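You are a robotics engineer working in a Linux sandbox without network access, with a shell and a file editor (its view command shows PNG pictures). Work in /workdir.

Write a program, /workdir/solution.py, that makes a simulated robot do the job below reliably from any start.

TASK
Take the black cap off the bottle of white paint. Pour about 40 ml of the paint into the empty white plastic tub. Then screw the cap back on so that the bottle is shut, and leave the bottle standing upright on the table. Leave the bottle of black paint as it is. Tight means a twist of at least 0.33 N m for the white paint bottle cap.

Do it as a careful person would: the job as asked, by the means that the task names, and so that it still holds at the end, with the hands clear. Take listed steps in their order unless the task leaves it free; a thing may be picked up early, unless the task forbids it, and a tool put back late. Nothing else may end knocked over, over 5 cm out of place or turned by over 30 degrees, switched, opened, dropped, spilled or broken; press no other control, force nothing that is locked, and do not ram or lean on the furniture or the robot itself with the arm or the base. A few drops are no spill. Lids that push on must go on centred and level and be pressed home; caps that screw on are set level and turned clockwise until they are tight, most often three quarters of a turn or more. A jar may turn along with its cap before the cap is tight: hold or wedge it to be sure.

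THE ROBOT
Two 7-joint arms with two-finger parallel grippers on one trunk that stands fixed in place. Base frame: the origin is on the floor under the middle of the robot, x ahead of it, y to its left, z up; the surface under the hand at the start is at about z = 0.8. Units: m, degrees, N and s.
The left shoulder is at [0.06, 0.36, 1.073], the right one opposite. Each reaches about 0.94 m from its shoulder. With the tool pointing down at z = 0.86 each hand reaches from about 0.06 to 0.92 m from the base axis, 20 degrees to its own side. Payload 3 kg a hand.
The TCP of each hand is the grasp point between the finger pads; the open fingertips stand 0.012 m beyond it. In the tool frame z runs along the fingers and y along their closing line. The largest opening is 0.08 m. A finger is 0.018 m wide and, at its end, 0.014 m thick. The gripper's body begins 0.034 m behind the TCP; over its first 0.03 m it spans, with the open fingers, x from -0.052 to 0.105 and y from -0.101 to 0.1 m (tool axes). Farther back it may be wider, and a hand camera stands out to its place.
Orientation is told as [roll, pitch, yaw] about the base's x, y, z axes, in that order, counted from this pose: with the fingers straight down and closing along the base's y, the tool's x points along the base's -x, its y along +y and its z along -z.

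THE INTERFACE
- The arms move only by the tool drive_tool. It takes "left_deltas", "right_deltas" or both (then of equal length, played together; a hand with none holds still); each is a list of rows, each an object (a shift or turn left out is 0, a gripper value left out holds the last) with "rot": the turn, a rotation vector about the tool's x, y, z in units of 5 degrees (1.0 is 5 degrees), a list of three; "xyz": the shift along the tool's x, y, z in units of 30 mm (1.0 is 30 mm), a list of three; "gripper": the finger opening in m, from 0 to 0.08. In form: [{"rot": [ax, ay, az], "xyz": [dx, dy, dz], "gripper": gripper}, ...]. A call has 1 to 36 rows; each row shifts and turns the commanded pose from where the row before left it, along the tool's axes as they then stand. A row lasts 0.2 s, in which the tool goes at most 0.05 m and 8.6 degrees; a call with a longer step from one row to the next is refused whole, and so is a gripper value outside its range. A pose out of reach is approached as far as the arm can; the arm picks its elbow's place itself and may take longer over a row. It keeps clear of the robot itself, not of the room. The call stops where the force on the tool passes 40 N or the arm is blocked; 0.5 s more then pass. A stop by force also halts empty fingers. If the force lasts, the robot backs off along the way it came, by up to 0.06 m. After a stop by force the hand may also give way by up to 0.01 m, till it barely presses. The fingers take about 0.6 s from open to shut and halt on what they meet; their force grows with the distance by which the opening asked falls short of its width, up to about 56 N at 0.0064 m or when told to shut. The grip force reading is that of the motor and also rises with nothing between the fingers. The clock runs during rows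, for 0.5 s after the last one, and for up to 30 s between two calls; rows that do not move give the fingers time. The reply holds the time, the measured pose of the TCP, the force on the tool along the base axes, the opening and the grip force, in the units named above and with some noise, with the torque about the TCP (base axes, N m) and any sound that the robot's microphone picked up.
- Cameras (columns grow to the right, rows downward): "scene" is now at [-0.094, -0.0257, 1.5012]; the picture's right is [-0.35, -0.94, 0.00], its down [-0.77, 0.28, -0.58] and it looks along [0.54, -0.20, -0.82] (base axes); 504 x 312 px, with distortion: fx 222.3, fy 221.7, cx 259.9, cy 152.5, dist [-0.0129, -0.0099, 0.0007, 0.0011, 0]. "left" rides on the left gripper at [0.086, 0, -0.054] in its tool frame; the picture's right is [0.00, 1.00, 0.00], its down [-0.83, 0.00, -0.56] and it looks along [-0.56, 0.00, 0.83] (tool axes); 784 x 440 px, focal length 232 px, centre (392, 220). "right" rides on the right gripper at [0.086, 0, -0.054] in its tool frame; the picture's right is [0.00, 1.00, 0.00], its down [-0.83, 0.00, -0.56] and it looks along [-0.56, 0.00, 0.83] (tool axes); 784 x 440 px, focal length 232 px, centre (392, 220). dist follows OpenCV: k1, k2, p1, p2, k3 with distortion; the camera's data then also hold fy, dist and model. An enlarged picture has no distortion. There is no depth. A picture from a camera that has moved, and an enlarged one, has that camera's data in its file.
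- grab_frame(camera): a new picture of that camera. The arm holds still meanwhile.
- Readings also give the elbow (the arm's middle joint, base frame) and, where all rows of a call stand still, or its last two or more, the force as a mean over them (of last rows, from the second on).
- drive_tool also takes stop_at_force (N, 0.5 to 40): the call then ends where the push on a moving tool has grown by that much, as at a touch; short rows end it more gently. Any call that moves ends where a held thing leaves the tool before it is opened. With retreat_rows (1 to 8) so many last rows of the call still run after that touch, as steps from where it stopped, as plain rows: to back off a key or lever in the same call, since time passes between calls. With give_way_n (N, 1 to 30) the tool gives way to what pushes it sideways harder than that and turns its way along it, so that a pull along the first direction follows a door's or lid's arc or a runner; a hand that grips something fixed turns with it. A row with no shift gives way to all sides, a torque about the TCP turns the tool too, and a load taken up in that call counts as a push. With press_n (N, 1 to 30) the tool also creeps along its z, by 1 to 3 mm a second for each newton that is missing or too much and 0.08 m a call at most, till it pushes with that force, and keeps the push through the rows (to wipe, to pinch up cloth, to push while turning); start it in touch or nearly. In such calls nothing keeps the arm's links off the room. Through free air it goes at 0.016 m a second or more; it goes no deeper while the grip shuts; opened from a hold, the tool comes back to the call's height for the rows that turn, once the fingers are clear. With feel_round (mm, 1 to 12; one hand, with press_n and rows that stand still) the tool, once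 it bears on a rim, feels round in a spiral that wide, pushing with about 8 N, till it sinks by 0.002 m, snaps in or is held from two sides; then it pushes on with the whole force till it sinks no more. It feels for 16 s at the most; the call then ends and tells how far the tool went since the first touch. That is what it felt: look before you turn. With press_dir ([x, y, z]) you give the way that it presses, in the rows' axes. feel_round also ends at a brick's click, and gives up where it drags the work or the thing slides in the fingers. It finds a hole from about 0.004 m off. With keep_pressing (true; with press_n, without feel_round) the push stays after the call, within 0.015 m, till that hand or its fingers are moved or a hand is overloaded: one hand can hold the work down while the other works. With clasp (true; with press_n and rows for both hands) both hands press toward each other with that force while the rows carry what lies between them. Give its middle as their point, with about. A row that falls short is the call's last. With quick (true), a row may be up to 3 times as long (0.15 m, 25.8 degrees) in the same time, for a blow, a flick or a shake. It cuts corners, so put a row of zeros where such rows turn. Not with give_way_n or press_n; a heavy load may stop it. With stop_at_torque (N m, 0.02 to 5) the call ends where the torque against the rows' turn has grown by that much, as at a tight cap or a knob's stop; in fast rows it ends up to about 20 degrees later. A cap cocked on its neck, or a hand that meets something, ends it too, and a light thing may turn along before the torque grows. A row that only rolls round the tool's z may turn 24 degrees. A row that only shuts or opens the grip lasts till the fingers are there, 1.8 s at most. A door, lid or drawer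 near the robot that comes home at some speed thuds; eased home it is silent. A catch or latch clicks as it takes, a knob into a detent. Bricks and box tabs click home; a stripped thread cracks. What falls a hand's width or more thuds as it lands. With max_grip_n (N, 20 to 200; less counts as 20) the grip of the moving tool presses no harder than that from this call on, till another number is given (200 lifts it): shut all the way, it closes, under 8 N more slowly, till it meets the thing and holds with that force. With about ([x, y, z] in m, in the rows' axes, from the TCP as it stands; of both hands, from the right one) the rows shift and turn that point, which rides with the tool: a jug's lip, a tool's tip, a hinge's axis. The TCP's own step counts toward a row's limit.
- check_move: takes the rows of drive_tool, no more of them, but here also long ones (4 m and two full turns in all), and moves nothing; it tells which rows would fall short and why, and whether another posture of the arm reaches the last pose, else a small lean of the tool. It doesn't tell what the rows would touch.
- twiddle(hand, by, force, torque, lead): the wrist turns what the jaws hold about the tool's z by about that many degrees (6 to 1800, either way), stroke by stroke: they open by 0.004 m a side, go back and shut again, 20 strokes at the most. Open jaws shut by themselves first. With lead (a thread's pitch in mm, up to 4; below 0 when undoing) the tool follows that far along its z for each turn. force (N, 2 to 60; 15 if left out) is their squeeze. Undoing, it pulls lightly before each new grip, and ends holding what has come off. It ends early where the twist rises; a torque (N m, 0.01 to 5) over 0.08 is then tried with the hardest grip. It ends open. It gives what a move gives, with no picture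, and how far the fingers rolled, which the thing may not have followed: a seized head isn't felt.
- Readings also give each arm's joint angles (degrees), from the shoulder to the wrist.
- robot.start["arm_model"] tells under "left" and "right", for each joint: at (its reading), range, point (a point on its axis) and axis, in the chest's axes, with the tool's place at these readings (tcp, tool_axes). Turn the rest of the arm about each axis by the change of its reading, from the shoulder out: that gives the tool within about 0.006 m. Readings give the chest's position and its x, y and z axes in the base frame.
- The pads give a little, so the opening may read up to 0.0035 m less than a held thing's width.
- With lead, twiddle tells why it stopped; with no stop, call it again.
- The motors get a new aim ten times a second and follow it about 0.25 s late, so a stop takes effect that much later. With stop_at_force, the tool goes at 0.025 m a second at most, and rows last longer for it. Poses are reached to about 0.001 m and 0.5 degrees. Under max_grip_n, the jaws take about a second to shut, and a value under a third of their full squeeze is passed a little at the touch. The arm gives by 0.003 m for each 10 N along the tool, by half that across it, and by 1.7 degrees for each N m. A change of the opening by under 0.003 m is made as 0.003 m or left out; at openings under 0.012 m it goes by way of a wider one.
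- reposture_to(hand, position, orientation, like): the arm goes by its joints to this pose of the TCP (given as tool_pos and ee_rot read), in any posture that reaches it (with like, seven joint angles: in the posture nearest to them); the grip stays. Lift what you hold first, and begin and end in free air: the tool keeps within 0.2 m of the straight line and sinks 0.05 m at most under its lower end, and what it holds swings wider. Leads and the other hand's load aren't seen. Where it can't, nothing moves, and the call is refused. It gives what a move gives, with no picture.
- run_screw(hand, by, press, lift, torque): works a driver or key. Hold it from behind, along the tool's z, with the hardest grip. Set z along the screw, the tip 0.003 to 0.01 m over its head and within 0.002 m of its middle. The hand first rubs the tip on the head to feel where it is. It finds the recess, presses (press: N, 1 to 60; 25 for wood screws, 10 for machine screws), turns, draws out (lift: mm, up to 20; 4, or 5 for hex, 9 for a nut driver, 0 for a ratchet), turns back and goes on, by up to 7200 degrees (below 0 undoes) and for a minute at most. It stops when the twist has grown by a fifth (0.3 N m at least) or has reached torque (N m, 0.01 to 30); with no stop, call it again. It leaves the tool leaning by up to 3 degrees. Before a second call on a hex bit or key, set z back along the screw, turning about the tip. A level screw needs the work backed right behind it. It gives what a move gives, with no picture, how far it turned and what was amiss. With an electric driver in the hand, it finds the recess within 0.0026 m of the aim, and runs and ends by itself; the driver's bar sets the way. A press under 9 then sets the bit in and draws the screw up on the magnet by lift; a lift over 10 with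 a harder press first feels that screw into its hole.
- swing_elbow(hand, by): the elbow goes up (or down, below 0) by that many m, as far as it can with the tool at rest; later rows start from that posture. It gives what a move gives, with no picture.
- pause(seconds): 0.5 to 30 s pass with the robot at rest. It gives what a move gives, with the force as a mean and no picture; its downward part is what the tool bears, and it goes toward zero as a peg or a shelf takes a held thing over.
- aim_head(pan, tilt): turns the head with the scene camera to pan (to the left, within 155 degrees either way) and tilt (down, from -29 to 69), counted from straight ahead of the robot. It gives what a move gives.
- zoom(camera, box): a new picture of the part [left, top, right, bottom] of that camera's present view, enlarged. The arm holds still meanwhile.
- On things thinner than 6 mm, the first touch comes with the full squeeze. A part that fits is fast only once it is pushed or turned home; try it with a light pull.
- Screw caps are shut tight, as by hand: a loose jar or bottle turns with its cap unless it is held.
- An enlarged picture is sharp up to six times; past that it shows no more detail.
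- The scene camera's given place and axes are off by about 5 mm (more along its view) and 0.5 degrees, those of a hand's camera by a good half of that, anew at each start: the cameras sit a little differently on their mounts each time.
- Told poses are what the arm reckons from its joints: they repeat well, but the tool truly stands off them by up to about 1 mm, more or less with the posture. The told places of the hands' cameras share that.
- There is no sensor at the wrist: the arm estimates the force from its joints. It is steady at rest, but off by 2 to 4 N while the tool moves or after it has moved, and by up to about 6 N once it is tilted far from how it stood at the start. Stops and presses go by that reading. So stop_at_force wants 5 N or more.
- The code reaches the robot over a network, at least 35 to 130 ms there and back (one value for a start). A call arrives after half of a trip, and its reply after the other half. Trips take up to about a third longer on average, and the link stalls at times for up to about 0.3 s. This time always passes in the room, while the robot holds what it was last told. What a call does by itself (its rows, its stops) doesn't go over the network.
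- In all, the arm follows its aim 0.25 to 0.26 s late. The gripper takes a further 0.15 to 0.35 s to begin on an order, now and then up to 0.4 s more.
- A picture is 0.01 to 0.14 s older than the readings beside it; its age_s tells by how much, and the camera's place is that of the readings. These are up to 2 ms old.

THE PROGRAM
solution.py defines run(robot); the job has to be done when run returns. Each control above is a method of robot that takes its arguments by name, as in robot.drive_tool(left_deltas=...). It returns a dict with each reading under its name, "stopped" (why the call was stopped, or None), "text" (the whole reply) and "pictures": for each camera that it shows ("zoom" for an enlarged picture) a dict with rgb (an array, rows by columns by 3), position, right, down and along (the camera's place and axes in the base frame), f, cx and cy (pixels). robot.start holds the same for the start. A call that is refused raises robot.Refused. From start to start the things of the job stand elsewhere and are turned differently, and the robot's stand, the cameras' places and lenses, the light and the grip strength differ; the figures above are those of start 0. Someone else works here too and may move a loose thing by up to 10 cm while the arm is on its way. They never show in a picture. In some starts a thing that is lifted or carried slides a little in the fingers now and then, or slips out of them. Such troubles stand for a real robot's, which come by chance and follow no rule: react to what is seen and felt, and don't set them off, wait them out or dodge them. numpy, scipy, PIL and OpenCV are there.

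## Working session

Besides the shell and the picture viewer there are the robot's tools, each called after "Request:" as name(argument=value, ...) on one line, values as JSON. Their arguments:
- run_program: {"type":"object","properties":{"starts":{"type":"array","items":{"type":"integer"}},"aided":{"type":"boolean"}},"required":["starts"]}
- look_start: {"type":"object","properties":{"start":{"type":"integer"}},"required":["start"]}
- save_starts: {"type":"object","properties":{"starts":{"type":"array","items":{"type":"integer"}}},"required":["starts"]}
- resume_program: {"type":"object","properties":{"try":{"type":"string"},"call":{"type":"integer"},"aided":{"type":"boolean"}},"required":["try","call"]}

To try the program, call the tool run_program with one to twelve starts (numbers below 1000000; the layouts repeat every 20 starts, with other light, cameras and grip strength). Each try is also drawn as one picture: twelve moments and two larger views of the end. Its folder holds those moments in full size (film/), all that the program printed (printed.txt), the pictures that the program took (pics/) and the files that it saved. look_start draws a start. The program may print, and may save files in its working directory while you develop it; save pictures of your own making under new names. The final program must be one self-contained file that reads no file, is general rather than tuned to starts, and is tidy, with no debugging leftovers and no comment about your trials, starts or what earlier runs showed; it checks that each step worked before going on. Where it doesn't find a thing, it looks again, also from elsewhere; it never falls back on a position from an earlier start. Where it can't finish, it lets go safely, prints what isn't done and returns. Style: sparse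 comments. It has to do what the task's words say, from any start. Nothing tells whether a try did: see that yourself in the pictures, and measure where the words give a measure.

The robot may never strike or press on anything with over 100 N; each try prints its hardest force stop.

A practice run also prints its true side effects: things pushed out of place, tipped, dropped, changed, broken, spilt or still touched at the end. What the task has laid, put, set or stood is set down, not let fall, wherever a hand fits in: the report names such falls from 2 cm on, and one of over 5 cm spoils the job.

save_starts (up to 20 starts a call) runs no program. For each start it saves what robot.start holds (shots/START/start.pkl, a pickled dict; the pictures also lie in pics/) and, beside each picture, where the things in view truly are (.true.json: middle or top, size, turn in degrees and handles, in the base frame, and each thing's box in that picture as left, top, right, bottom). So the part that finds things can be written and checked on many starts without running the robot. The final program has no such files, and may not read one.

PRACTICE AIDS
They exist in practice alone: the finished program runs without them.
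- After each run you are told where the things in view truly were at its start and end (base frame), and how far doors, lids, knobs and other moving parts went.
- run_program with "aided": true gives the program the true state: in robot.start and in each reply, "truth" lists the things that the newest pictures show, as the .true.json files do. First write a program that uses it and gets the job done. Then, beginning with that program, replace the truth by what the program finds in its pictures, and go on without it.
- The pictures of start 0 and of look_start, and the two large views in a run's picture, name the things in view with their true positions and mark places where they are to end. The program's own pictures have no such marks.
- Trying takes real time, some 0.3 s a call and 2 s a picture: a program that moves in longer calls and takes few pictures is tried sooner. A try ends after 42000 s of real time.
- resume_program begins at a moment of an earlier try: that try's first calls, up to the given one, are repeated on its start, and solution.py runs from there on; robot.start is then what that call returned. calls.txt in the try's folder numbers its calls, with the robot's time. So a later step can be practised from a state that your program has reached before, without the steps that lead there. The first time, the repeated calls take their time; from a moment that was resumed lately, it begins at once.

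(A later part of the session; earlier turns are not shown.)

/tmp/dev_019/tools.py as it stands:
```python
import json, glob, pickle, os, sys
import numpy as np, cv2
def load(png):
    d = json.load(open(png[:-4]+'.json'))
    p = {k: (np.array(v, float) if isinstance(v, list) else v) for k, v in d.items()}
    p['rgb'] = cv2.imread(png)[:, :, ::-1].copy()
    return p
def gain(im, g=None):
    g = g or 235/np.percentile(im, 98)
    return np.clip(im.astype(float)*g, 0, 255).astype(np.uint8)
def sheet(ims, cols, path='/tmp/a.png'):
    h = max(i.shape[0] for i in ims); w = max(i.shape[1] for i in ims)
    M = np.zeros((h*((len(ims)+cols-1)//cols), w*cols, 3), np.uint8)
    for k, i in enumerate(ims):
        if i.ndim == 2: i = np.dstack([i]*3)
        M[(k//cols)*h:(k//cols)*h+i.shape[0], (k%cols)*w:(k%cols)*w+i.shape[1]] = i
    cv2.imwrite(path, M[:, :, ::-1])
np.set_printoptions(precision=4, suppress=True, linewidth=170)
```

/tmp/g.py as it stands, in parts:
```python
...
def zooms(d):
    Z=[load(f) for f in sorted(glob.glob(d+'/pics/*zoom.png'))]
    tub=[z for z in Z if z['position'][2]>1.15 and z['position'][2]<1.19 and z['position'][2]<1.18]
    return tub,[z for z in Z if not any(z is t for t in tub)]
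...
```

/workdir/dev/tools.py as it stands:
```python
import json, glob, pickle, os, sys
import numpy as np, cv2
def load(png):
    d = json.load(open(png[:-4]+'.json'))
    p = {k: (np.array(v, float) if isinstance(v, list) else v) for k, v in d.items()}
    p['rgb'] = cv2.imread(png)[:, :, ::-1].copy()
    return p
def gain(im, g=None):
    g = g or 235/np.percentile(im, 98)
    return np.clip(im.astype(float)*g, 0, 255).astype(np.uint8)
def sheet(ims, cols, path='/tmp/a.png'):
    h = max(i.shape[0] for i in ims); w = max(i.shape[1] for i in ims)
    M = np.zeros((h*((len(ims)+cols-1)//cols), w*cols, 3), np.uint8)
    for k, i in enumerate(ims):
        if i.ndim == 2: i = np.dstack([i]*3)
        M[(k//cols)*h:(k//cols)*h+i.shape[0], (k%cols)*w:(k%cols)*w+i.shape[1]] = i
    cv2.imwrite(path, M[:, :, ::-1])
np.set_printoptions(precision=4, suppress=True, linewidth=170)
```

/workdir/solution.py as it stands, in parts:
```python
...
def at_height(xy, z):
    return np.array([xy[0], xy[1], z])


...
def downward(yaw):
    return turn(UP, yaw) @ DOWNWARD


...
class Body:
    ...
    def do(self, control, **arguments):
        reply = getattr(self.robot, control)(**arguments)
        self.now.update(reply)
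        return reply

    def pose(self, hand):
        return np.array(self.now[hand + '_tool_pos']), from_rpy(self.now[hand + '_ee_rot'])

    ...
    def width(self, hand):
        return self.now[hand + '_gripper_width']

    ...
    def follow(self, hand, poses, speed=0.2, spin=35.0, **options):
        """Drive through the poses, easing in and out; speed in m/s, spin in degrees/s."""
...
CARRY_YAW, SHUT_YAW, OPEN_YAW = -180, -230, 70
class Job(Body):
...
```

```bash
cd /workdir; cat solution.py | sed -n 400,800p
```

```text
RIGHT_SIDEWAYS = [16, 3, 6, 136, 107, 76, -141]
LIP_IN_TOOL = np.array([BODY_GRIP_H - MOUTH_H, 0.0, NECK_R])


def held_ml(tilt):
    """Roughly what the open bottle keeps at this tilt from upright."""
    h = np.arange(0.0015, MOUTH_H, 0.001)
    r = np.interp(h, [0.112, 0.120, 0.128, 0.137], [0.025, 0.0235, 0.019, 0.0118])
    cut = np.clip((r[-1] - (MOUTH_H - h) / np.tan(np.radians(tilt))) / r, -1, 1)
    return float(np.sum(r * r * (np.arccos(cut) - cut * np.sqrt(1 - cut * cut))) * 1e3)


def pouring_hull():
    """Points on the bottle and on the hand that holds it, in tool axes."""
    ring = bearing(np.arange(0, 360, 30))[:, [2, 0, 1]]
    bottle = [[BODY_GRIP_H - h, 0, 0] + r * ring
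              for h, r in [(h, BOTTLE_R) for h in np.arange(0, 0.121, 0.02)] + [(0.14, 0.017), (MOUTH_H, NECK_R)]]
    palm = [[x, y, z] for x in (-0.035, 0, 0.035) for y in np.linspace(-0.1, 0.1, 9) for z in (-0.034, -0.1)]
    camera = [[x, y, z] for x in (-0.052, 0.07, 0.105) for y in (-0.025, 0, 0.025) for z in (-0.034, -0.09)]
    fingers = [[x, y, 0.012] for x in (-0.01, 0.01) for y in (-0.045, 0.045)]
    wrist = [[0, 0, z] + 0.065 * bearing(np.arange(0, 360, 30)) for z in (-0.14, -0.2, -0.26)]
    return np.vstack(bottle + [palm, camera, fingers] + wrist)


def pouring_pose(tub, heading, tilt, black):
    """Pose with the lip low over the tub. A black bottle that was not seen may be anywhere."""
    R = side_grip(heading, tilt)
    lip = at_height(tub, 0.0) - 0.012 * bearing(heading)
    hull = lip + (pouring_hull() - LIP_IN_TOOL) @ R.T
    near = black is None or np.linalg.norm(hull[:, :2] - black[:2], axis=1) < BOTTLE_R + 0.03
    lift = np.max(TABLE + np.where(near, TOP_H, TUB_H) + 0.018 - hull[:, 2])
    return lip + lift * UP - R @ LIP_IN_TOOL, R


def plan_watch(arm, tub):
    """Pose and joints from which the left camera sees the floor and far wall of the tub."""
    shoulder = arm.points[0]
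    azimuth = np.degrees(np.arctan2(tub[1] - shoulder[1], tub[0] - shoulder[0]))
    for back in (0.15, 0.17, 0.2):
        for lean in (25, 45):
            R = turn(bearing(azimuth - 90), lean) @ turn(UP, azimuth + 112) @ turn([0, 1, 0], 15) @ DOWNWARD
            p = at_height(tub, TABLE + 0.37) - back * bearing(azimuth) - R @ CAMERA_IN_TOOL
            q = arm.solve(p, R, [30, 15, 0, 105, 35, 35, 90], margin=8)
            if q is not None and q[3] > 32:
                return p, R, q
    raise GiveUp('the tub is out of reach')


def plan_heading(arms, tub, black, watcher):
    """The way that the bottle's mouth points: a low pour within reach and clear of the other arm."""
    other, best = arms['left'].spheres(watcher), None
    for heading in (90, 75, 105, 60, 120, 45, 30):
        q, cost = RIGHT_SIDEWAYS, abs(heading - 85) * 2e-4
        for tilt in (35, 60, 80, 95):
            p, R = pouring_pose(tub, heading, tilt, black)
            q = arms['right'].solve(p, R, q, margin=8)
            if q is None:
                break
            cost += 2 * max(0.0, 0.05 - gap_between(arms['right'].spheres(q), other))
            cost += p[2] if tilt == 80 else 0.0
        else:
            if best is None or cost < best[0]:
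                best = cost, heading
    if best is None:
        raise GiveUp('no way to pour into the tub')
    return best[1]


# The job

ASIDE = np.array([0.5, 0.2, 1.33])
VIEWS = [(ASIDE, (0, 7, 0)), ((0.62, 0.08, 1.25), (-10, 15, 0)),
         ((0.48, -0.05, 1.27), (-15, 7, 0)), ((0.42, 0.1, 1.22), (0, 0, 0))]
LEFT_AREA, RIGHT_AREA = ((0.24, -0.3), (0.82, 0.44)), ((0.28, -0.62), (0.9, 0.2))
CARRY_YAW, SHUT_YAW, OPEN_YAW = -180, -230, 70


class Job(Body):
    def __init__(self, robot):
        super().__init__(robot)
        self.home = self.tub = self.black = self.ring = self.gauge = None
        self.parallax = self.poured = 0.0
        self.holder, self.is_open = None, False

    def holds(self, hand):
        return self.width(hand) > (0.02 if hand == 'left' else 0.04)

    def survey(self, attempt):
        """Pictures of the table from several places, shifted on each new attempt."""
        shift = 0.04 * bearing(120 * attempt) if attempt else 0
        self.hover(ASIDE + shift, 0)
        pictures = []
        for p, rpy in VIEWS:
            self.move('left', np.array(p) + shift, from_rpy(rpy))
            pictures.append(self.look('left'))
        return pictures

    def spot_ring(self, guess, reach):
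        ring, contrast = fit_ring(self.zoom(guess, RING_R + reach + 0.005), guess, reach)
        return ring if contrast > 0.52 else None

    def sight(self, guess, yaw):
        """The ring as it seems from two opposite sides, the last one at this yaw."""
        seen = []
        for side in (yaw + 180 if yaw < -90 else yaw - 180, yaw):
            self.hover(guess + (SIGHT_H - RING_H) * UP, side)
            seen.append(self.spot_ring(guess, 0.02))
            if seen[-1] is None:
                return None
        return seen

    def locate_ring(self, yaw):
        """The ring of the held bottle; its height follows from the parallax of the two views."""
        for _ in range(3):
            seen = self.sight(self.ring, yaw)
            if seen is not None:
                rise = 0.7 * ((seen[1] - seen[0]) @ bearing(yaw) - self.parallax)
                guess, self.ring = self.ring, np.mean(seen, axis=0) + rise * UP
                if np.linalg.norm(self.ring - guess) < 0.006:
                    return
        raise GiveUp('the neck of the bottle cannot be found')

    def over_ring(self, height):
        return self.ring + (height - RING_H) * UP

    def pick_up(self):
        self.move('right', (0.45, -0.35, 1.25))
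        self.reposture('right', PARKING, side_grip(90), [0, 5, -25, 135, 65, 105, -141])
        ruled_out = []
        for attempt in range(6):
            place = search(white_bottle_score, self.survey(attempt), LEFT_AREA, ruled_out[-2:])[0]
            self.grip('left', 0.08)
            self.move('left', at_height(place, 1.08), DOWNWARD)
            ring = self.spot_ring(at_height(place, TABLE + RING_H), 0.025)
            if ring is None:
                ruled_out.append(place)
            elif self.take_by_cap(ring) and self.carry_to_station():
                self.holder = 'left'
                return
            self.grip('left', 0.08)
            self.move('left', at_height(self.pose('left')[0], 1.17))
        raise GiveUp('the bottle of white paint could not be picked up')

    def take_by_cap(self, guess):
        seen = self.sight(guess, CARRY_YAW)
        if seen is None or apart(*seen) > 0.025:
            return False
        self.ring = self.home = np.mean(seen, axis=0)
        self.parallax = (seen[1] - seen[0]) @ bearing(CARRY_YAW)
        self.move('left', self.over_ring(CAP_GRIP_H), exact=True, speed=0.04)
        ring = self.spot_ring(seen[1], 0.012)
        return ring is not None and apart(ring, seen[1]) < 0.005 and 0.026 < self.grip('left', 0, 35) < 0.034

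    def carry_to_station(self):
        lifted = at_height(self.ring, 1.17)
        self.ring = STATION + (RING_H - BODY_GRIP_H) * UP
        for p, speed in ((lifted, 0.08), (self.over_ring(CAP_GRIP_H), 0.15)):
            self.follow('left', [(p, downward(CARRY_YAW))], speed=speed)
            if not self.holds('left'):
                print('The bottle slipped out of the hand.')
                return False
        return True

    def hand_over(self):
        self.hover(self.over_ring(CAP_GRIP_H), CARRY_YAW, exact=True)
        self.move('right', STATION - 0.12 * bearing(90), side_grip(90))
        self.move('right', STATION, side_grip(90), exact=True, speed=0.1)
        if not 0.044 < self.grip('right', 0, 45) < 0.057:
            raise GiveUp('the right hand got no hold of the bottle')
        self.grip('right', 0)
        self.holder = 'right'

    def comes_off(self):
        p, R = self.pose('left')
        if self.follow('left', [(p + 0.02 * UP, R)], speed=0.015, stop_at_force=10):
            self.move('left', p, R)
            return False
        return self.holds('left')

    def uncap(self):
        rest = self.twist()
        for _ in range(4):
            self.grip('left', 0.06)
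            self.locate_ring(SHUT_YAW)
            self.hover(self.over_ring(CAP_GRIP_H), SHUT_YAW, exact=True)
            if not 0.026 < self.grip('left', 0) < 0.034:
                continue
            self.spin(50, 5, THREAD_LEAD)
            self.spin(OPEN_YAW - self.yaw(), 10, THREAD_LEAD)
            if self.comes_off():
                self.is_open = True
                return self.move('left', self.over_ring(SIGHT_H + 0.01))
        if self.holds('left'):
            self.screw_home(rest)
        raise GiveUp('the cap does not come off')

    def pour(self):
        for attempt in range(5):
            self.move('left', ASIDE)
            self.move('right', PARKING, side_grip(90))
            pictures = self.survey(attempt)
            tub, agreement = search(tub_score, pictures, RIGHT_AREA)
            if agreement < 0.5:
                continue
            black, agreement = search(black_bottle_score, pictures, RIGHT_AREA)
            self.tub, self.black = tub, black if agreement > 0.65 else None
            *watch, joints = plan_watch(self.arms['left'], tub)
            heading = plan_heading(self.arms, tub, self.black, joints)
            p, R = pouring_pose(tub, heading, 35, self.black)
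            self.move('left', ASIDE)
            self.move('right', at_height(p, 1.12), side_grip(heading))
            try:
                self.move('right', p, R, speed=0.1, spin=20)
                self.move('left', *watch)
                found = search(tub_score, [self.look('left')], (tub[:2] - 0.12, tub[:2] + 0.12))[0]
                if apart(found, tub) < 0.018 and self.dose(heading, found):
                    return
            finally:
                self.move('left', ASIDE, DOWNWARD)
                self.move('right', at_height(p, 1.12), side_grip(heading), speed=0.1, spin=20)
        raise GiveUp('the tub cannot be found')

    def tip(self, heading, start, end):
        """Turn the bottle about its lip from one tilt to another."""
        count = max(2, int(np.ceil(abs(end - start) / 3)))
        poses = [pouring_pose(self.tub, heading, tilt, self.black) for tilt in np.linspace(start, end, count + 1)]
        lips = [p + R @ LIP_IN_TOOL for p, R in poses]
        rows = [{'rot': [0, (end - start) / count / 5, 0], 'xyz': (R.T @ (b - a) / 0.03).tolist()}
                for (_, R), a, b in zip(poses, lips, lips[1:])]
        if self.drive('right', rows, about=LIP_IN_TOOL.tolist()):
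            raise GiveUp('the bottle met something over the tub')
        return end

    def view_tub(self, place):
        picture = self.zoom(at_height(place, TABLE + 0.06), 0.075)
        return picture, *fit_rim(picture, place, 0.008)

    def dose(self, heading, place):
        """Tilt in ever smaller steps, as the paint runs late; False if the tub is taken away."""
        tilt = self.tip(heading, 35, 50)
        picture, rim, clear = self.view_tub(place)
        if self.poured < 2:
            self.gauge = Gauge([picture, self.view_tub(rim)[0], self.view_tub(rim)[0]], rim)
        deepest, start_ml, expected = None, self.poured, 0.0
        try:
            while self.holds('right') and tilt < 105 and expected < TARGET_ML + 30:
                picture, place, contrast = self.view_tub(rim)
                if contrast < 0.8 * clear or apart(place, rim) > 0.004:
                    return False
                before, self.poured = self.poured, self.gauge.read(picture, rim)
                if deepest is not None:
                    if self.poured > TARGET_ML - 5.5:
                        return True
                    tilt, deepest = self.tip(heading, tilt, deepest), None
                elif self.poured > TARGET_ML - 2:
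                    tilt, deepest = self.tip(heading, tilt, tilt - 6), tilt
                    self.do('pause', seconds=3)
                else:
                    missing = TARGET_ML - self.poured - 2 * max(0.0, self.poured - before)
                    step = float(np.clip(0.3 * missing - 3, 2.8, 8))
                    tilt = self.tip(heading, tilt, tilt + min(5.0, step / (held_ml(tilt) - held_ml(tilt + 1))))
                    expected = expected + step if self.poured > start_ml + 6 else self.poured
                    self.do('pause', seconds=step / 4)
            raise GiveUp('the paint in the tub does not rise as it should')
        finally:
            self.tip(heading, tilt, 35)

    def twist(self):
        """Clockwise twist on the cap, as both arms feel it."""
        return (self.now['left_torque'][2] - self.now['right_torque'][2]) / 2

    def recap(self):
        self.move('left', ASIDE)
        self.move('right', STATION, side_grip(90), exact=True)
        for attempt in range(4):
            if not self.holds('left'):
                raise GiveUp('the cap slipped out of the hand')
            self.move('left', self.over_ring(SIGHT_H + 0.04), downward(self.yaw()))
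            self.locate_ring(OPEN_YAW)
            self.hover(self.over_ring(CAP_GRIP_H + 0.02), OPEN_YAW, exact=True)
            rest = self.twist()
            self.follow('left', [(self.over_ring(CAP_GRIP_H - 0.004), downward(OPEN_YAW))], speed=0.008, stop_at_force=6)
            if attempt or self.pose('left')[0][2] > self.over_ring(CAP_GRIP_H + 0.009)[2]:
                self.drive('left', [{}] * 5, press_n=8, feel_round=4)
            if self.screw_home(rest):
                self.is_open = False
                return
            self.spin(OPEN_YAW - self.yaw(), 10, THREAD_LEAD)
            if not self.comes_off():
                self.is_open = False
                self.uncap()
        raise GiveUp('the cap does not go on')

    def tighten(self, rest):
        """Go on in small steps till the seal is pressed home; gives the greatest twist felt."""
        twists = []
        while len(twists) < 20 and self.yaw() > SHUT_YAW - 14:
            self.spin(-2, 2, THREAD_LEAD)
            twists.append(self.twist() - rest)
            if twists[-1] > 0.8 or sum(t > 0.4 for t in twists) > 6 or (len(twists) > 7 and max(twists) < 0.2):
                break
        return max(twists, default=0.0)

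    def screw_home(self, rest):
        """True if the cap gets tight after a proper turn; a cocked one jams early."""
        turned = 0.0
        for _ in range(6):
            start = self.yaw()
            self.spin(SHUT_YAW - start, 5, THREAD_LEAD, press_n=5, stop_at_torque=0.5)
            twist = self.tighten(rest)
            turned += start - self.yaw()
            if twist > 0.45:
                return turned > 150
            if self.yaw() < SHUT_YAW + 20:
                if self.comes_off():
                    return False
                self.grip('left', 0.05)
                self.hover(self.pose('left')[0], -60, exact=True)
                self.grip('left', 0)
        return False

    def free_place(self, clear_of, distance):
        """The place nearest to where the bottle stood that keeps the distance from these others."""
        places = self.home + grid((-0.2, -0.2), (0.101, 0.201), 0.01).reshape(-1, 3)
        return min(places, key=lambda p: apart(p, self.home) + 10 * sum(max(0, distance - apart(p, o)) for o in clear_of))

    def stand(self, place, height):
        """Lower what the left hand holds till it stands, let go and rise."""
        self.hover(at_height(place, 1.17), CARRY_YAW, speed=0.15)
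        self.move('left', at_height(place, TABLE + height + 0.02), speed=0.12)
        self.follow('left', [(at_height(place, TABLE + height - 0.008), downward(CARRY_YAW))], speed=0.01, stop_at_force=7)
        self.grip('left', 0.06)
        self.move('left', at_height(place, TABLE + SIGHT_H), speed=0.08)

    def withdraw_right(self):
        """A pad may cling to the bottle; a small turn of the bottle frees it."""
        for _ in range(3):
            for opening in (0.058, 0.067):
                self.grip('right', opening)
                self.spin(-12, 4)
                self.spin(12, 4)
            self.grip('right', 0.08)
            if not self.follow('right', [(STATION - 0.045 * bearing(90), side_grip(90))], speed=0.025, stop_at_force=8):
                self.holder = 'left'
                return self.move('right', PARKING, via=[STATION - 0.12 * bearing(90)])
            self.move('right', STATION, speed=0.03)
        raise GiveUp('the bottle clings to the right hand')

    def put_back(self):
        others = [place for place in (self.tub, self.black) if place is not None]
        place = self.free_place(others, TUB_R + BOTTLE_R + 0.012)
        if self.holder == 'right':
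            if self.is_open:
                self.lay_cap_down(self.free_place(others + [place], 0.17))
            self.grip('left', 0.06)
            self.locate_ring(CARRY_YAW)
            self.hover(self.over_ring(CAP_GRIP_H), CARRY_YAW, exact=True)
            if not 0.02 < self.grip('left', 0, 35) < 0.034:
                raise GiveUp('the left hand got no hold of the bottle')
        if apart(self.pose('right')[0], PARKING) > 0.01:
            self.withdraw_right()
        self.stand(place, CAP_GRIP_H)
        self.holder = None
        stands = self.spot_ring(at_height(place, TABLE + RING_H), 0.025) is not None
        self.move('left', at_height(place, 1.15))
        if not stands:
            raise GiveUp('the bottle does not stand where it was put')

    def lay_cap_down(self, place):
        """Frees the left hand when the cap cannot be put back on."""
        self.move('left', at_height(self.pose('left')[0], 1.25))
        if self.holds('left'):
            self.move('right', PARKING, side_grip(90))
            self.stand(place, TOP_H - CAP_GRIP_H + 0.008)
        self.hover(ASIDE, CARRY_YAW)
        self.move('right', STATION, side_grip(90), exact=True)
        self.hover(self.over_ring(SIGHT_H + 0.04), CARRY_YAW)


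def run(robot):
    job = Job(robot)

    def attempt(task, *steps):
        try:
            for step in steps:
                step()
        except (GiveUp, robot.Refused) as trouble:
            print(f'Not done: {task} ({trouble}).')

    attempt('opening the bottle and pouring', job.pick_up, job.hand_over, job.uncap, job.pour)
    if job.is_open:
        attempt('shutting the bottle', job.recap)
    for _ in range(2):
        if job.holder:
            attempt('standing the bottle on the table', job.put_back)
    print(f'Poured about {job.poured:.0f} ml.')
```

```bash
cd /workdir; ls runs/029_start215; cat runs/029_start215/printed.txt; cat runs/029_start215/calls.txt | head -120; cat /tmp/g.py
```

```text
calls.txt
film
film.png
pics
printed.txt
solution.py
The bottle slipped out of the hand.
The bottle slipped out of the hand.
The bottle slipped out of the hand.
Poured about 44 ml.
1 2.5 s drive_tool
2 6.6 s reposture_to
3 8.6 s drive_tool
4 9.4 s drive_tool
5 9.5 s grab_frame
6 11.6 s drive_tool
7 11.7 s grab_frame
8 13.7 s drive_tool
9 13.8 s grab_frame
10 15.9 s drive_tool
11 16.0 s grab_frame
12 17.2 s drive_tool
13 19.6 s drive_tool
14 19.8 s zoom
15 21.5 s drive_tool
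16 21.6 s zoom
17 24.1 s drive_tool
18 24.9 s drive_tool
19 25.1 s zoom
20 27.2 s drive_tool
21 27.3 s zoom
22 30.4 s drive_tool
23 32.3 s drive_tool
24 35.1 s drive_tool
25 36.5 s drive_tool
26 37.3 s drive_tool
27 39.7 s drive_tool
28 42.4 s drive_tool
29 43.8 s drive_tool
30 43.9 s grab_frame
31 46.0 s drive_tool
32 46.1 s grab_frame
33 48.1 s drive_tool
34 48.2 s grab_frame
35 50.2 s drive_tool
36 50.4 s grab_frame
37 51.5 s drive_tool
38 54.0 s drive_tool
39 54.0 s zoom
40 55.8 s drive_tool
41 55.9 s zoom
42 58.5 s drive_tool
43 59.4 s drive_tool
44 59.5 s zoom
45 61.6 s drive_tool
46 61.7 s zoom
47 64.8 s drive_tool
48 66.7 s drive_tool
49 68.5 s drive_tool
50 70.3 s drive_tool
51 72.8 s drive_tool
52 75.0 s drive_tool
53 75.9 s drive_tool
54 76.0 s grab_frame
55 78.0 s drive_tool
56 78.2 s grab_frame
57 80.3 s drive_tool
58 80.5 s grab_frame
59 82.6 s drive_tool
60 82.7 s grab_frame
61 83.9 s drive_tool
62 86.7 s drive_tool
63 86.8 s zoom
64 88.5 s drive_tool
65 88.6 s zoom
66 91.3 s drive_tool
67 92.1 s drive_tool
68 92.2 s zoom
69 94.3 s drive_tool
70 95.2 s drive_tool
71 95.3 s zoom
72 98.6 s drive_tool
73 100.2 s drive_tool
74 101.8 s drive_tool
75 103.6 s drive_tool
76 106.0 s drive_tool
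77 108.1 s drive_tool
78 109.0 s drive_tool
79 109.2 s grab_frame
80 111.2 s drive_tool
81 112.0 s drive_tool
82 113.1 s drive_tool
83 113.2 s grab_frame
84 115.2 s drive_tool
85 115.3 s grab_frame
86 117.4 s drive_tool
87 117.5 s grab_frame
88 118.7 s drive_tool
89 120.9 s drive_tool
90 121.0 s zoom
91 122.7 s drive_tool
92 122.8 s zoom
93 125.5 s drive_tool
94 126.3 s drive_tool
95 126.4 s zoom
96 128.7 s drive_tool
97 129.5 s drive_tool
98 129.6 s zoom
99 132.7 s drive_tool
100 136.6 s drive_tool
101 139.2 s drive_tool
102 140.0 s drive_tool
103 140.8 s drive_tool
104 141.7 s drive_tool
105 144.3 s drive_tool
106 146.7 s drive_tool
107 147.5 s drive_tool
108 148.4 s drive_tool
109 150.4 s drive_tool
110 151.2 s drive_tool
111 152.5 s drive_tool
112 154.5 s drive_tool
113 155.5 s drive_tool
114 155.6 s zoom
115 158.3 s drive_tool
116 159.1 s drive_tool
117 159.2 s zoom
118 160.2 s drive_tool
119 161.1 s drive_tool
120 161.9 s drive_tool
import sys,re; sys.path.insert(0,'dev')
from tools import *
for f in ('a_geom','b_vis'): exec(open(f'dev/{f}.py').read())
def zooms(d):
    Z=[load(f) for f in sorted(glob.glob(d+'/pics/*zoom.png'))]
    tub=[z for z in Z if z['position'][2]>1.15 and z['position'][2]<1.19 and z['position'][2]<1.18]
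    return tub,[z for z in Z if not any(z is t for t in tub)]
if __name__=='__main__':
    ims=[]
    for d in sys.argv[1:]:
        T,R=zooms(d)
        for z in (T[1],T[len(T)*2//3],T[-1],R[-3],R[-2],R[3]):
            im=gain(z['rgb']); s=440/im.shape[0]; im=cv2.resize(im,None,fx=s,fy=s); w=im.shape[1]
            ims.append(im[:,max(0,w//2-220):w//2+220])
    sheet(ims,3)
```

View /workdir/runs/029_start215/film.png

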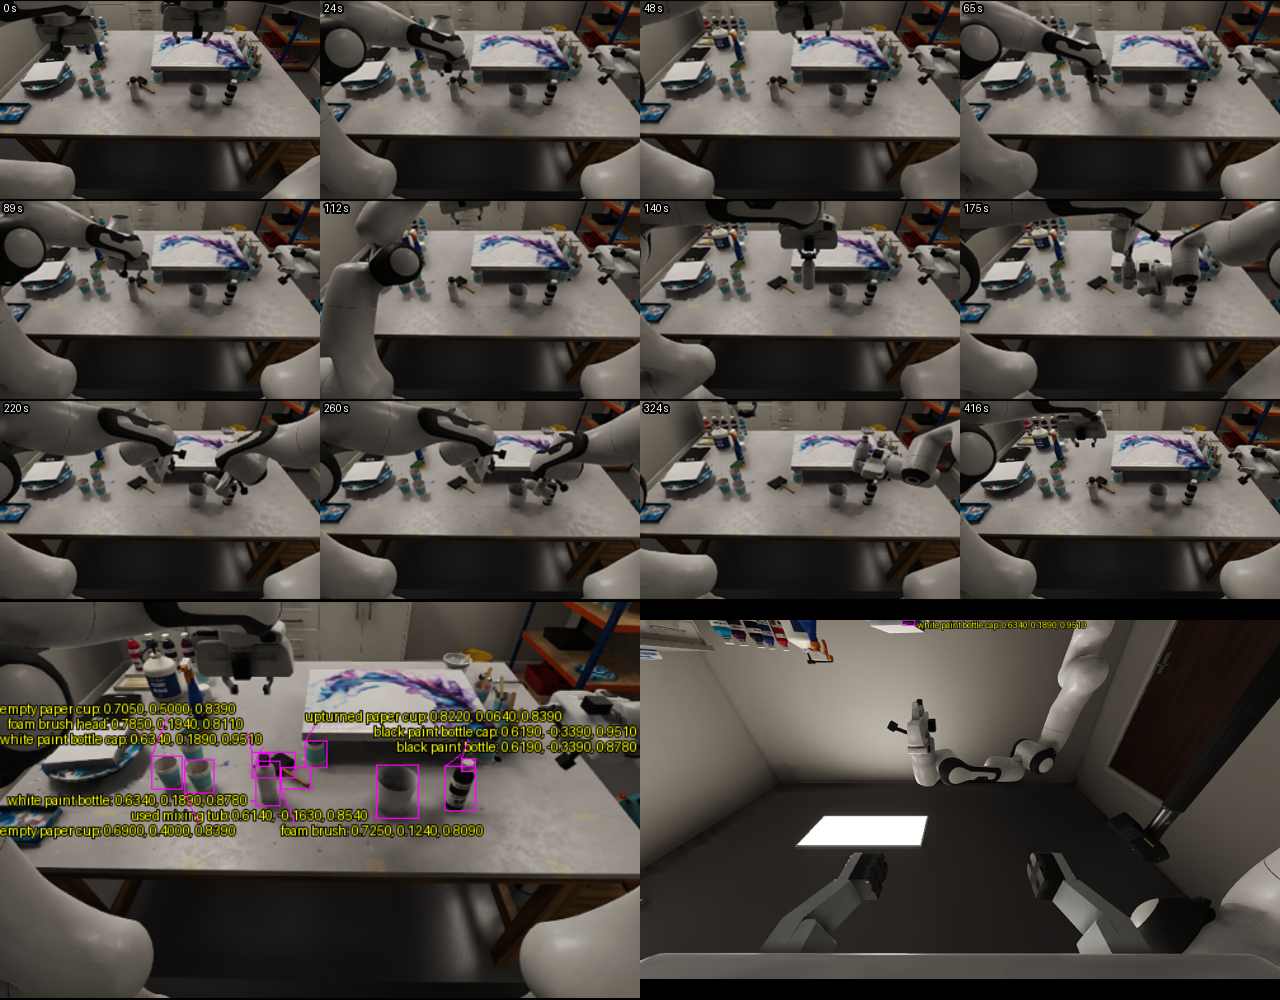

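```bash
cd /workdir; cat > /tmp/h3.py <<'E'
import sys; sys.path.insert(0,'/tmp')
from g import *
ims=[]
for d in sys.argv[1:]:
    T,R=zooms(d)
    for z in (T[1],T[-1]):
        im=gain(z['rgb']); s=300/im.shape[0]; im=cv2.resize(im,None,fx=s,fy=s,interpolation=cv2.INTER_AREA); w=im.shape[1]
        im=np.ascontiguousarray(im[:,max(0,w//2-150):w//2+150]); 
        im=cv2.resize(im,(300,300)); cv2.putText(im,d[-3:],(4,18),0,0.6,(255,255,0),2)
        ims.append(im)
rows=[np.hstack(ims[i:i+6]) for i in range(0,len(ims),6)]
from PIL import Image
Image.fromarray(np.vstack(rows).astype(np.uint8)).save('/tmp/run029_tubs.png')
E
python3 /tmp/h3.py runs/029_start*; grep -H . runs/029_start*/printed.txt
```

```text
runs/029_start204/printed.txt:Poured about 42 ml.
runs/029_start206/printed.txt:The bottle slipped out of the hand.
runs/029_start206/printed.txt:Poured about 40 ml.
runs/029_start207/printed.txt:Poured about 41 ml.
runs/029_start208/printed.txt:Poured about 38 ml.
runs/029_start210/printed.txt:Poured about 38 ml.
runs/029_start212/printed.txt:Poured about 38 ml.
runs/029_start213/printed.txt:Poured about 44 ml.
runs/029_start214/printed.txt:Poured about 43 ml.
runs/029_start215/printed.txt:The bottle slipped out of the hand.
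runs/029_start215/printed.txt:The bottle slipped out of the hand.
runs/029_start215/printed.txt:The bottle slipped out of the hand.
runs/029_start215/printed.txt:Poured about 44 ml.
runs/029_start216/printed.txt:Poured about 39 ml.
runs/029_start217/printed.txt:Poured about 43 ml.
runs/029_start218/printed.txt:Poured about 41 ml.
```

View /tmp/run029_tubs.png

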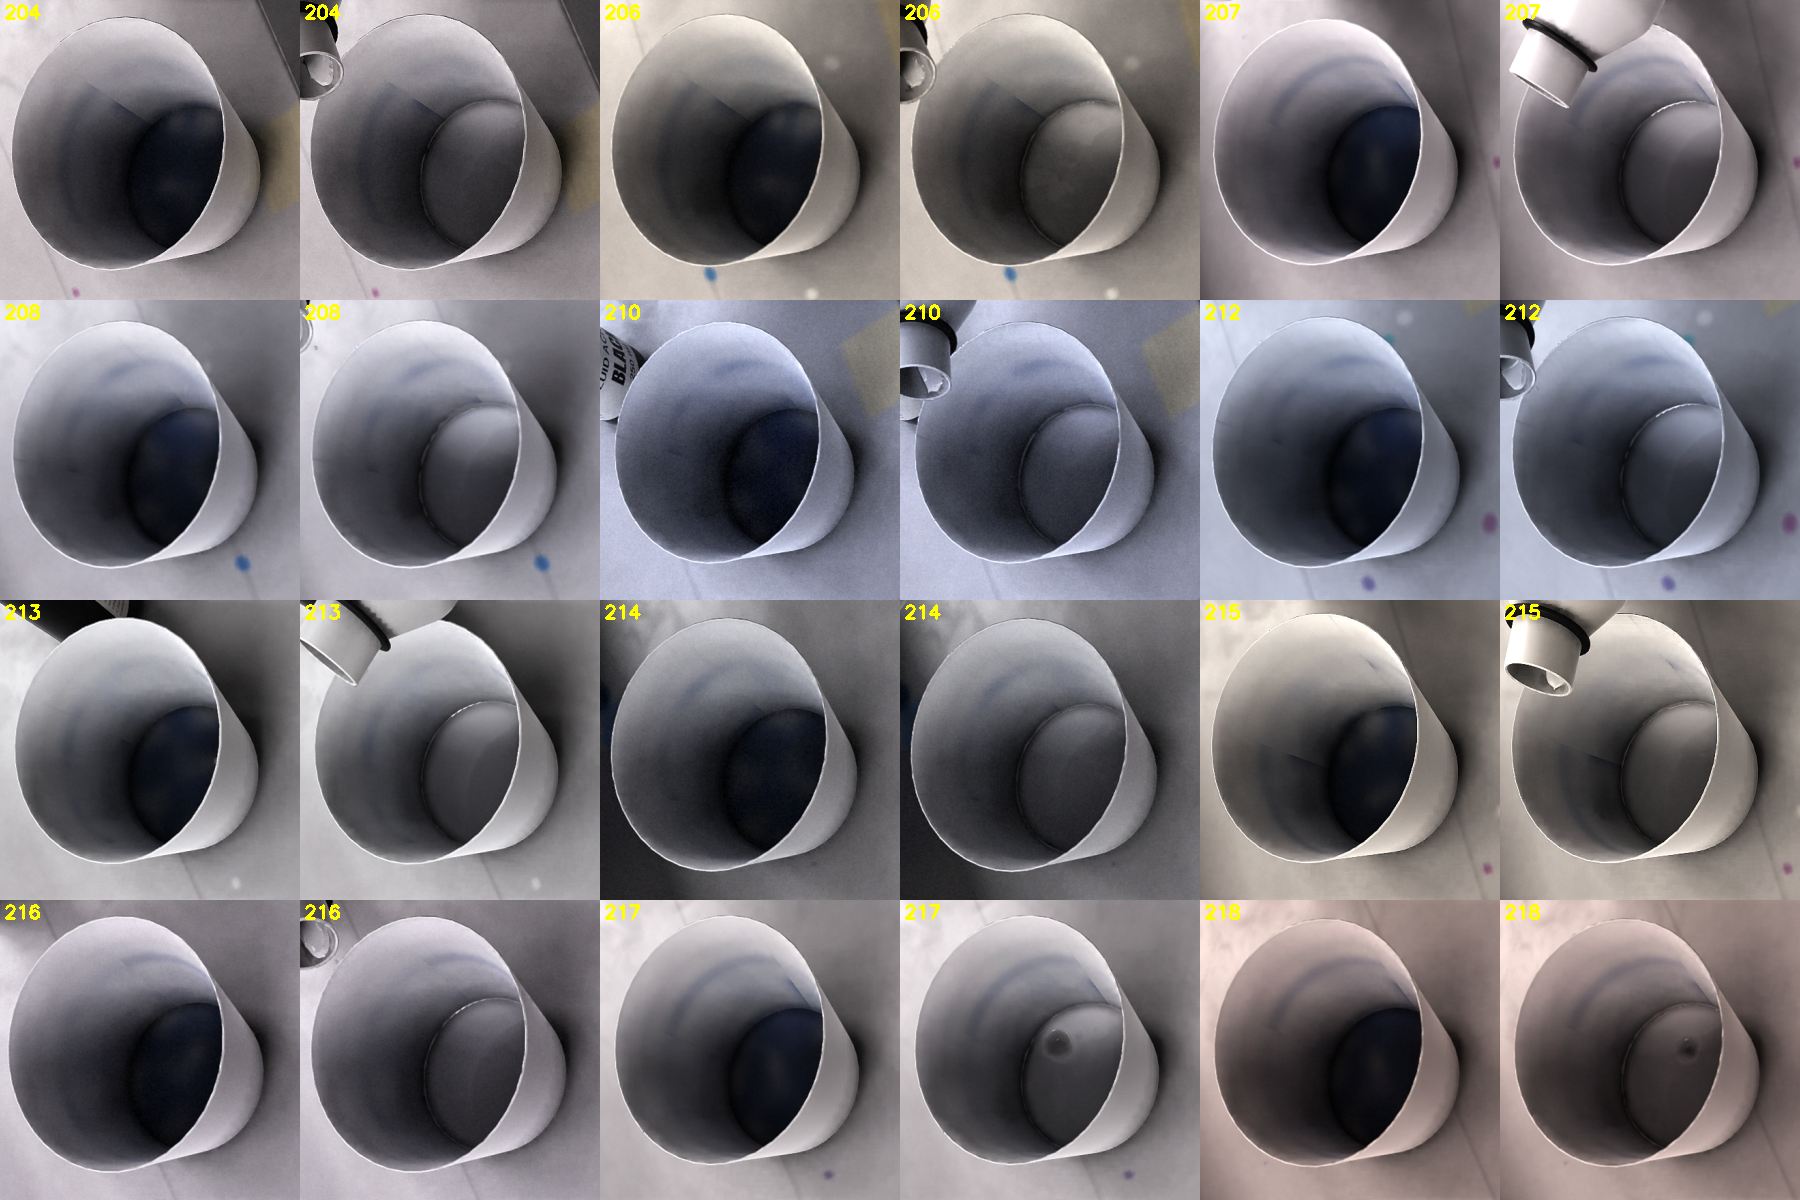

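```bash
cd /workdir; cat dev/build.sh; cat dev/x2.py; cat dev/spy.py; ls dev; awk 'length>120{print FILENAME": "FNR": "length}' solution.py; cat runs/029_start206/calls.txt | sed -n 18,32p; wc -l runs/029_start*/calls.txt
```

```text
#!/bin/bash
cd /workdir/dev; cat a_geom.py b_vis.py c_body.py d_plan.py e_job.py "$@" > ../solution.py; python3 -m py_compile ../solution.py && wc -l ../solution.py


def run(robot):
    job = Job(robot)
    robot.start.setdefault('pictures', {})['left'] = job.look('left')
    job.ring = job.pose('left')[0] - (CAP_GRIP_H - RING_H) * UP
    job.home = np.array([0.6, 0.15, 0.939])
    job.holder = 'left'
    job.put_back()


np.set_printoptions(suppress=True)
LOG = open('log.txt', 'w')
def _say(*a):
    LOG.write(' '.join(map(str, a))+'\n'); LOG.flush()
def _thing(rep, name):
    for t in rep.get('truth', []):
        if t['name'] == name: return t
def _state(b):
    r = b.now; out = []
    for n, h in (('white paint bottle', 'right'), ('white paint bottle', 'left'), ('white paint bottle cap', 'left')):
        t = _thing(r, n)
        if t and b.width(h) < 0.056 and not (n[-1]=='e' and h=='left' and b.width('right')<0.06):
            p, R = b.pose(h); out.append('%s/%s %s t%s y%d' % (n[-3:], h[0], np.round(R.T@(t['centre']-p)*1000).astype(int), t['tilt'], t['yaw']))
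    return ' '.join(map(str, ['t', r['time_s'], 'w', b.width('left'), b.width('right'), *out, 'L', np.round(b.pose('left')[0]*1000, 1), 'yaw %.0f' % b.yaw(), 'F', r['left_contact_force'], 'Tz', r['left_torque'][2], r['right_torque'][2], (r.get('stopped') or '')[:60]]))
def _fmt(v):
    if isinstance(v, np.ndarray): return str(np.round(v*1000, 1)) if v.size <= 3 else '<>'
    if isinstance(v, (list, tuple)): return '(' + ' '.join(_fmt(x) for x in v[:4]) + ')'
    if isinstance(v, dict): return '{}'
    if isinstance(v, float): return '%.4g' % v
    if callable(v): return getattr(v, '__name__', '')
    return str(v)[:40]
_J = []
def _wrap(name):
    f = getattr(Job, name)
    def g(self, *a, **k):
        _J[:] = [self]
        try: r = f(self, *a, **k)
        except Exception as e:
            _say(name, 'RAISED', repr(e), _state(self)); raise
        _say(name, _fmt(a), '->', _fmt(r), '|', _state(self)); return r
    setattr(Job, name, g)
for _n in ('pick_up take_by_cap carry_to_station tighten hand_over comes_off uncap pour dose recap screw_home stand put_back withdraw_right grip locate_ring').split(): _wrap(_n)
def _wrapf(name):
    f = globals()[name]
    def g(*a, **k):
        r = f(*a, **k); _say('  ', name, _fmt(a), '->', _fmt(r)); return r
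    globals()[name] = g
for _n in ('search', 'fit_ring', 'plan_heading'): _wrapf(_n)
_do = Body.do
_last = {}
def _do2(self, control, **k):
    r = _do(self, control, **k); _last['n'] = _last.get('n', 0)+1
    snd = [l for l in r['text'].split('\n') if 'sound' in l.lower() or 'heard' in l.lower()]
    if r.get('stopped') or snd or 'feel_round' in k or 'press_n' in k or (len(k.get('left_deltas', [])) == 1 and k['left_deltas'][0].get('rot', [1]) == [0, 0, 0.4]):
        _say('   call', _last['n'], control, [x for x in k if 'deltas' not in x], _state(self), snd or '')
    for t in r.get('truth', []):
        n = t['name']; c = np.array(t['centre'])
        if 'cup' in n: continue
        if n in _last and np.linalg.norm(c-_last[n]) > 0.004 and not (n.startswith('white paint bottle') and (self.holder or self.width('left') < 0.05)):
            _say('   MOVED', n, _last[n], c, 'call', _last['n'], 't', self.now['time_s'])
        if n not in _last and ('paint bottle' in n or 'tub' in n): _say('   truth', n, c)
        _last[n] = c
    return r
Body.do = _do2
_fit_rim = fit_rim
def fit_rim(*a):
    r = _fit_rim(*a); _last['rim'] = r; _last['pic'] = a[0]; return r
_read = Gauge.read
def _read2(self, picture, rim):
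    r = _read(self, picture, rim); j = _J[0]; tilt = np.degrees(np.arccos(-j.pose('right')[1][2, 0]))
    _say('   measure call', _last['n'], 'ml %.1f' % r, 'tilt %.1f' % tilt, 'model %.0f' % held_ml(tilt), 'rim', _fmt(_last['rim']), 'floor', round(self.floor_h.mean()*1000, 1), 'z %.3f' % j.pose('right')[0][2], _state(j).split(' L ')[0])
    return r
Gauge.read = _read2
a_geom.py
b_vis.py
b_vis0.py
base.py
build.sh
c_body.py
d_plan.py
e1.py
e10.py
e11.py
e12.py
e2.py
e3.py
e4.py
e5.py
e6.py
e7.py
e8.py
e9.py
e_job.py
harness.py
kin.py
mont.py
spy.py
tools.py
truth.py
x1.py
x2.py
solution.py: 681: 121
solution.py: 724: 122
solution.py: 730: 123
18 25.3 s drive_tool
19 25.3 s zoom
20 27.4 s drive_tool
21 28.1 s drive_tool
22 28.9 s drive_tool
23 28.9 s zoom
24 31.9 s drive_tool
25 34.4 s drive_tool
26 36.1 s drive_tool
27 37.7 s drive_tool
28 40.0 s drive_tool
29 42.4 s drive_tool
30 43.8 s drive_tool
31 43.8 s grab_frame
32 45.8 s drive_tool
  227 runs/029_start204/calls.txt
  243 runs/029_start206/calls.txt
  223 runs/029_start207/calls.txt
  204 runs/029_start208/calls.txt
  214 runs/029_start210/calls.txt
  203 runs/029_start212/calls.txt
  202 runs/029_start213/calls.txt
  199 runs/029_start214/calls.txt
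  287 runs/029_start215/calls.txt
  217 runs/029_start216/calls.txt
  214 runs/029_start217/calls.txt
  207 runs/029_start218/calls.txt
 2640 total
```

```bash
cd /workdir; cp solution.py dev/solution_029.py; cat > dev/x3.py <<'E'


def run(robot):
    job = Job(robot)
    def show(tag):
        r = job.do('grab_frame', camera='scene')
        b = [t for t in r.get('truth', []) if t['name'].startswith('white paint bottle')]
        print(tag, 't', job.now['time_s'], 'w', job.width('left'), 'gf', job.now['left_grasp_force'], 'p', job.pose('left')[0], [(t['centre'], t['tilt']) for t in b])
    p = job.pose('left')[0]
    print('w', job.width('left'), job.now['left_grasp_force'], p)
    s = job.follow('left', [(at_height(p, 1.17), downward(CARRY_YAW))], speed=0.08)
    print('stopped', s); print(job.now['text'][:1500])
    show('after')
    for k in range(3):
        job.do('pause', seconds=0.5)
        show('pause')
E
dev/build.sh x3.py
```

```text
811 ../solution.py
```

Request:
resume_program(try="029_start215", call=22, aided=true)

```text
start 215: the program ran to its end; ended at 36 s after 8 calls; force stops 0; side effects: none; picture: runs/030_start215/film.png
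truly, at the start (base frame, m): white paint bottle middle [0.635, 0.183, 0.878], turned 89.0 degrees; used mixing tub middle [0.614, -0.163, 0.854], turned 12.0 degrees; black paint bottle middle [0.619, -0.339, 0.878], turned -81.0 degrees; white paint bottle cap middle [0.635, 0.183, 0.951], turned 89.0 degrees; black paint bottle cap middle [0.619, -0.339, 0.951], turned -81.0 degrees; empty paper cup middle [0.69, 0.4, 0.839], turned -90.0 degrees
truly, at the end (base frame, m): white paint bottle middle [0.635, 0.183, 0.878], turned 87.0 degrees; used mixing tub middle [0.614, -0.163, 0.854], turned 12.0 degrees; black paint bottle middle [0.619, -0.339, 0.878], turned -81.0 degrees; white paint bottle cap middle [0.635, 0.183, 0.951], turned 87.0 degrees; black paint bottle cap middle [0.619, -0.339, 0.951], turned -81.0 degrees; foam brush middle [0.725, 0.124, 0.809], turned -130.0 degrees; foam brush head middle [0.785, 0.194, 0.811]; upturned paper cup middle [0.822, 0.064, 0.839], turned 87.0 degrees; empty paper cup middle [0.69, 0.4, 0.839], turned -90.0 degrees; empty paper cup middle [0.705, 0.5, 0.839], turned -20.0 degrees; empty paper cup middle [0.815, 0.46, 0.839], turned 50.0 degrees
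w 0.0301 30.4 [0.6354 0.1838 0.9563]
stopped stopped in row 8 (left hand): the held thing left the tool; the commanded pose is now the measured one
time_s: 32.3
left_tool_pos: [0.6347, 0.1831, 1.05]
left_ee_rot: [0.1, 0.2, -179.8]
left_contact_force: [-0.2, 0.4, -0.7]
left_torque: [-0.06, 0.03, -0.06]
left_gripper_width: 0.0255
left_grasp_force: 0.0
left_joint angles: [-9.6, 11.4, 28.4, 108.7, -6.1, 61.2, -158.6]
left_elbow: [0.198, 0.3439, 1.369]
right_tool_pos: [0.5, -0.4201, 1.1501]
right_ee_rot: [-68.5, -90.0, 158.5]
right_contact_force: [0.4, 3.9, 2.9]
right_torque: [0.08, 0.02, -0.04]
right_gripper_width: 0.0801
right_grasp_force: 0.2
right_joint angles: [-4.8, 5.4, -31.4, 123.0, 67.8, 119.4, -134.5]
right_elbow: [0.156, -0.4108, 1.3807]
left joints allow a turn about the tool's z of: [50.0, -280.0]
chest position: [0.0, -0.0, 1.0729]
chest axes: [[1.0, 0.0, 0.0001], [0.0, 1.0, 0.0001], [-0.0001, -0.0001, 1.0]]
head pan, tilt: [0.9, 44.0]
stopped in row 8 (left hand): the held thing left the tool; the commanded pose is now the measured one
after t 32.3 w 0.0255 gf 0.0 p [0.6347 0.1831 1.05  ] [([0.635, 0.183, 0.878], 0), ([0.635, 0.183, 0.951], 0)]
pause t 33.5 w 0.0 gf 23.5 p [0.6347 0.1835 1.0501] [([0.635, 0.183, 0.878], 0), ([0.635, 0.183, 0.951], 0)]
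pause t 34.8 w 0.0 gf 23.6 p [0.6347 0.1835 1.05  ] [([0.635, 0.183, 0.878], 0), ([0.635, 0.183, 0.951], 0)]
pause t 36.0 w 0.0 gf 23.9 p [0.6347 0.1835 1.0501] [([0.635, 0.183, 0.878], 0), ([0.635, 0.183, 0.951], 0)]
```

```bash
cd /workdir; dev/build.sh; cmp solution.py dev/solution_029.py && echo restored
```

```text
795 ../solution.py
restored
```

```bash
cd /workdir; grep -l "slipped" runs/*/printed.txt | tr '\n' ' '; echo; grep -h "left the tool" runs/*/log.txt | cut -c1-200 | head -20; grep -c "left the tool" runs/*/log.txt | grep -v ':0'; grep -n "holds(" dev/e_job.py
```

```text
runs/024_start129/printed.txt runs/029_start206/printed.txt runs/029_start215/printed.txt 
   call 32 drive_tool [] t 41.5 w 0.0153 0.0799 tle/l [ -2   2 206] t1 y138 cap/l [ -1   3 132] t1 y138 L [ 602.1  281.2 1083.7] yaw -180 F [-1.5, 0.9, -0.1] Tz 0.11 -0.54 stopped in row 7 (left hand)
lift_by_cap RAISED GiveUp('the left hand did not get where it should (stopped in row 7 (left hand): the held thing left the tool; the commanded pose is now the measured one)') t 41.5 w 0.0153 0.0799 t
pick_up RAISED GiveUp('the left hand did not get where it should (stopped in row 7 (left hand): the held thing left the tool; the commanded pose is now the measured one)') t 41.5 w 0.0153 0.0799 tle/l
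   call 23 drive_tool [] t 32.3 w 0.0124 0.08 tle/l [  4  -4 182] t1 y-48 cap/l [  4  -2 108] t1 y-48 L [ 451.  -116.4 1059.8] yaw -180 F [1.1, -0.5, 1.8] Tz -0.06 0.31 stopped in row 8 (left hand): t
carry_to_station () -> False | t 32.3 w 0.0124 0.08 tle/l [  4  -4 182] t1 y-48 cap/l [  4  -2 108] t1 y-48 L [ 451.  -116.4 1059.8] yaw -180 F [1.1, -0.5, 1.8] Tz -0.06 0.31 stopped in row 8 (left ha
runs/018_start107/log.txt:3
runs/024_start129/log.txt:2
17:    def holds(self, hand):
91:            if not self.holds('left'):
110:        return self.holds('left')
125:        if self.holds('left'):
178:            while self.holds('right') and tilt < 105 and expected < TARGET_ML + 30:
208:            if not self.holds('left'):
304:        if self.holds('left'):
```

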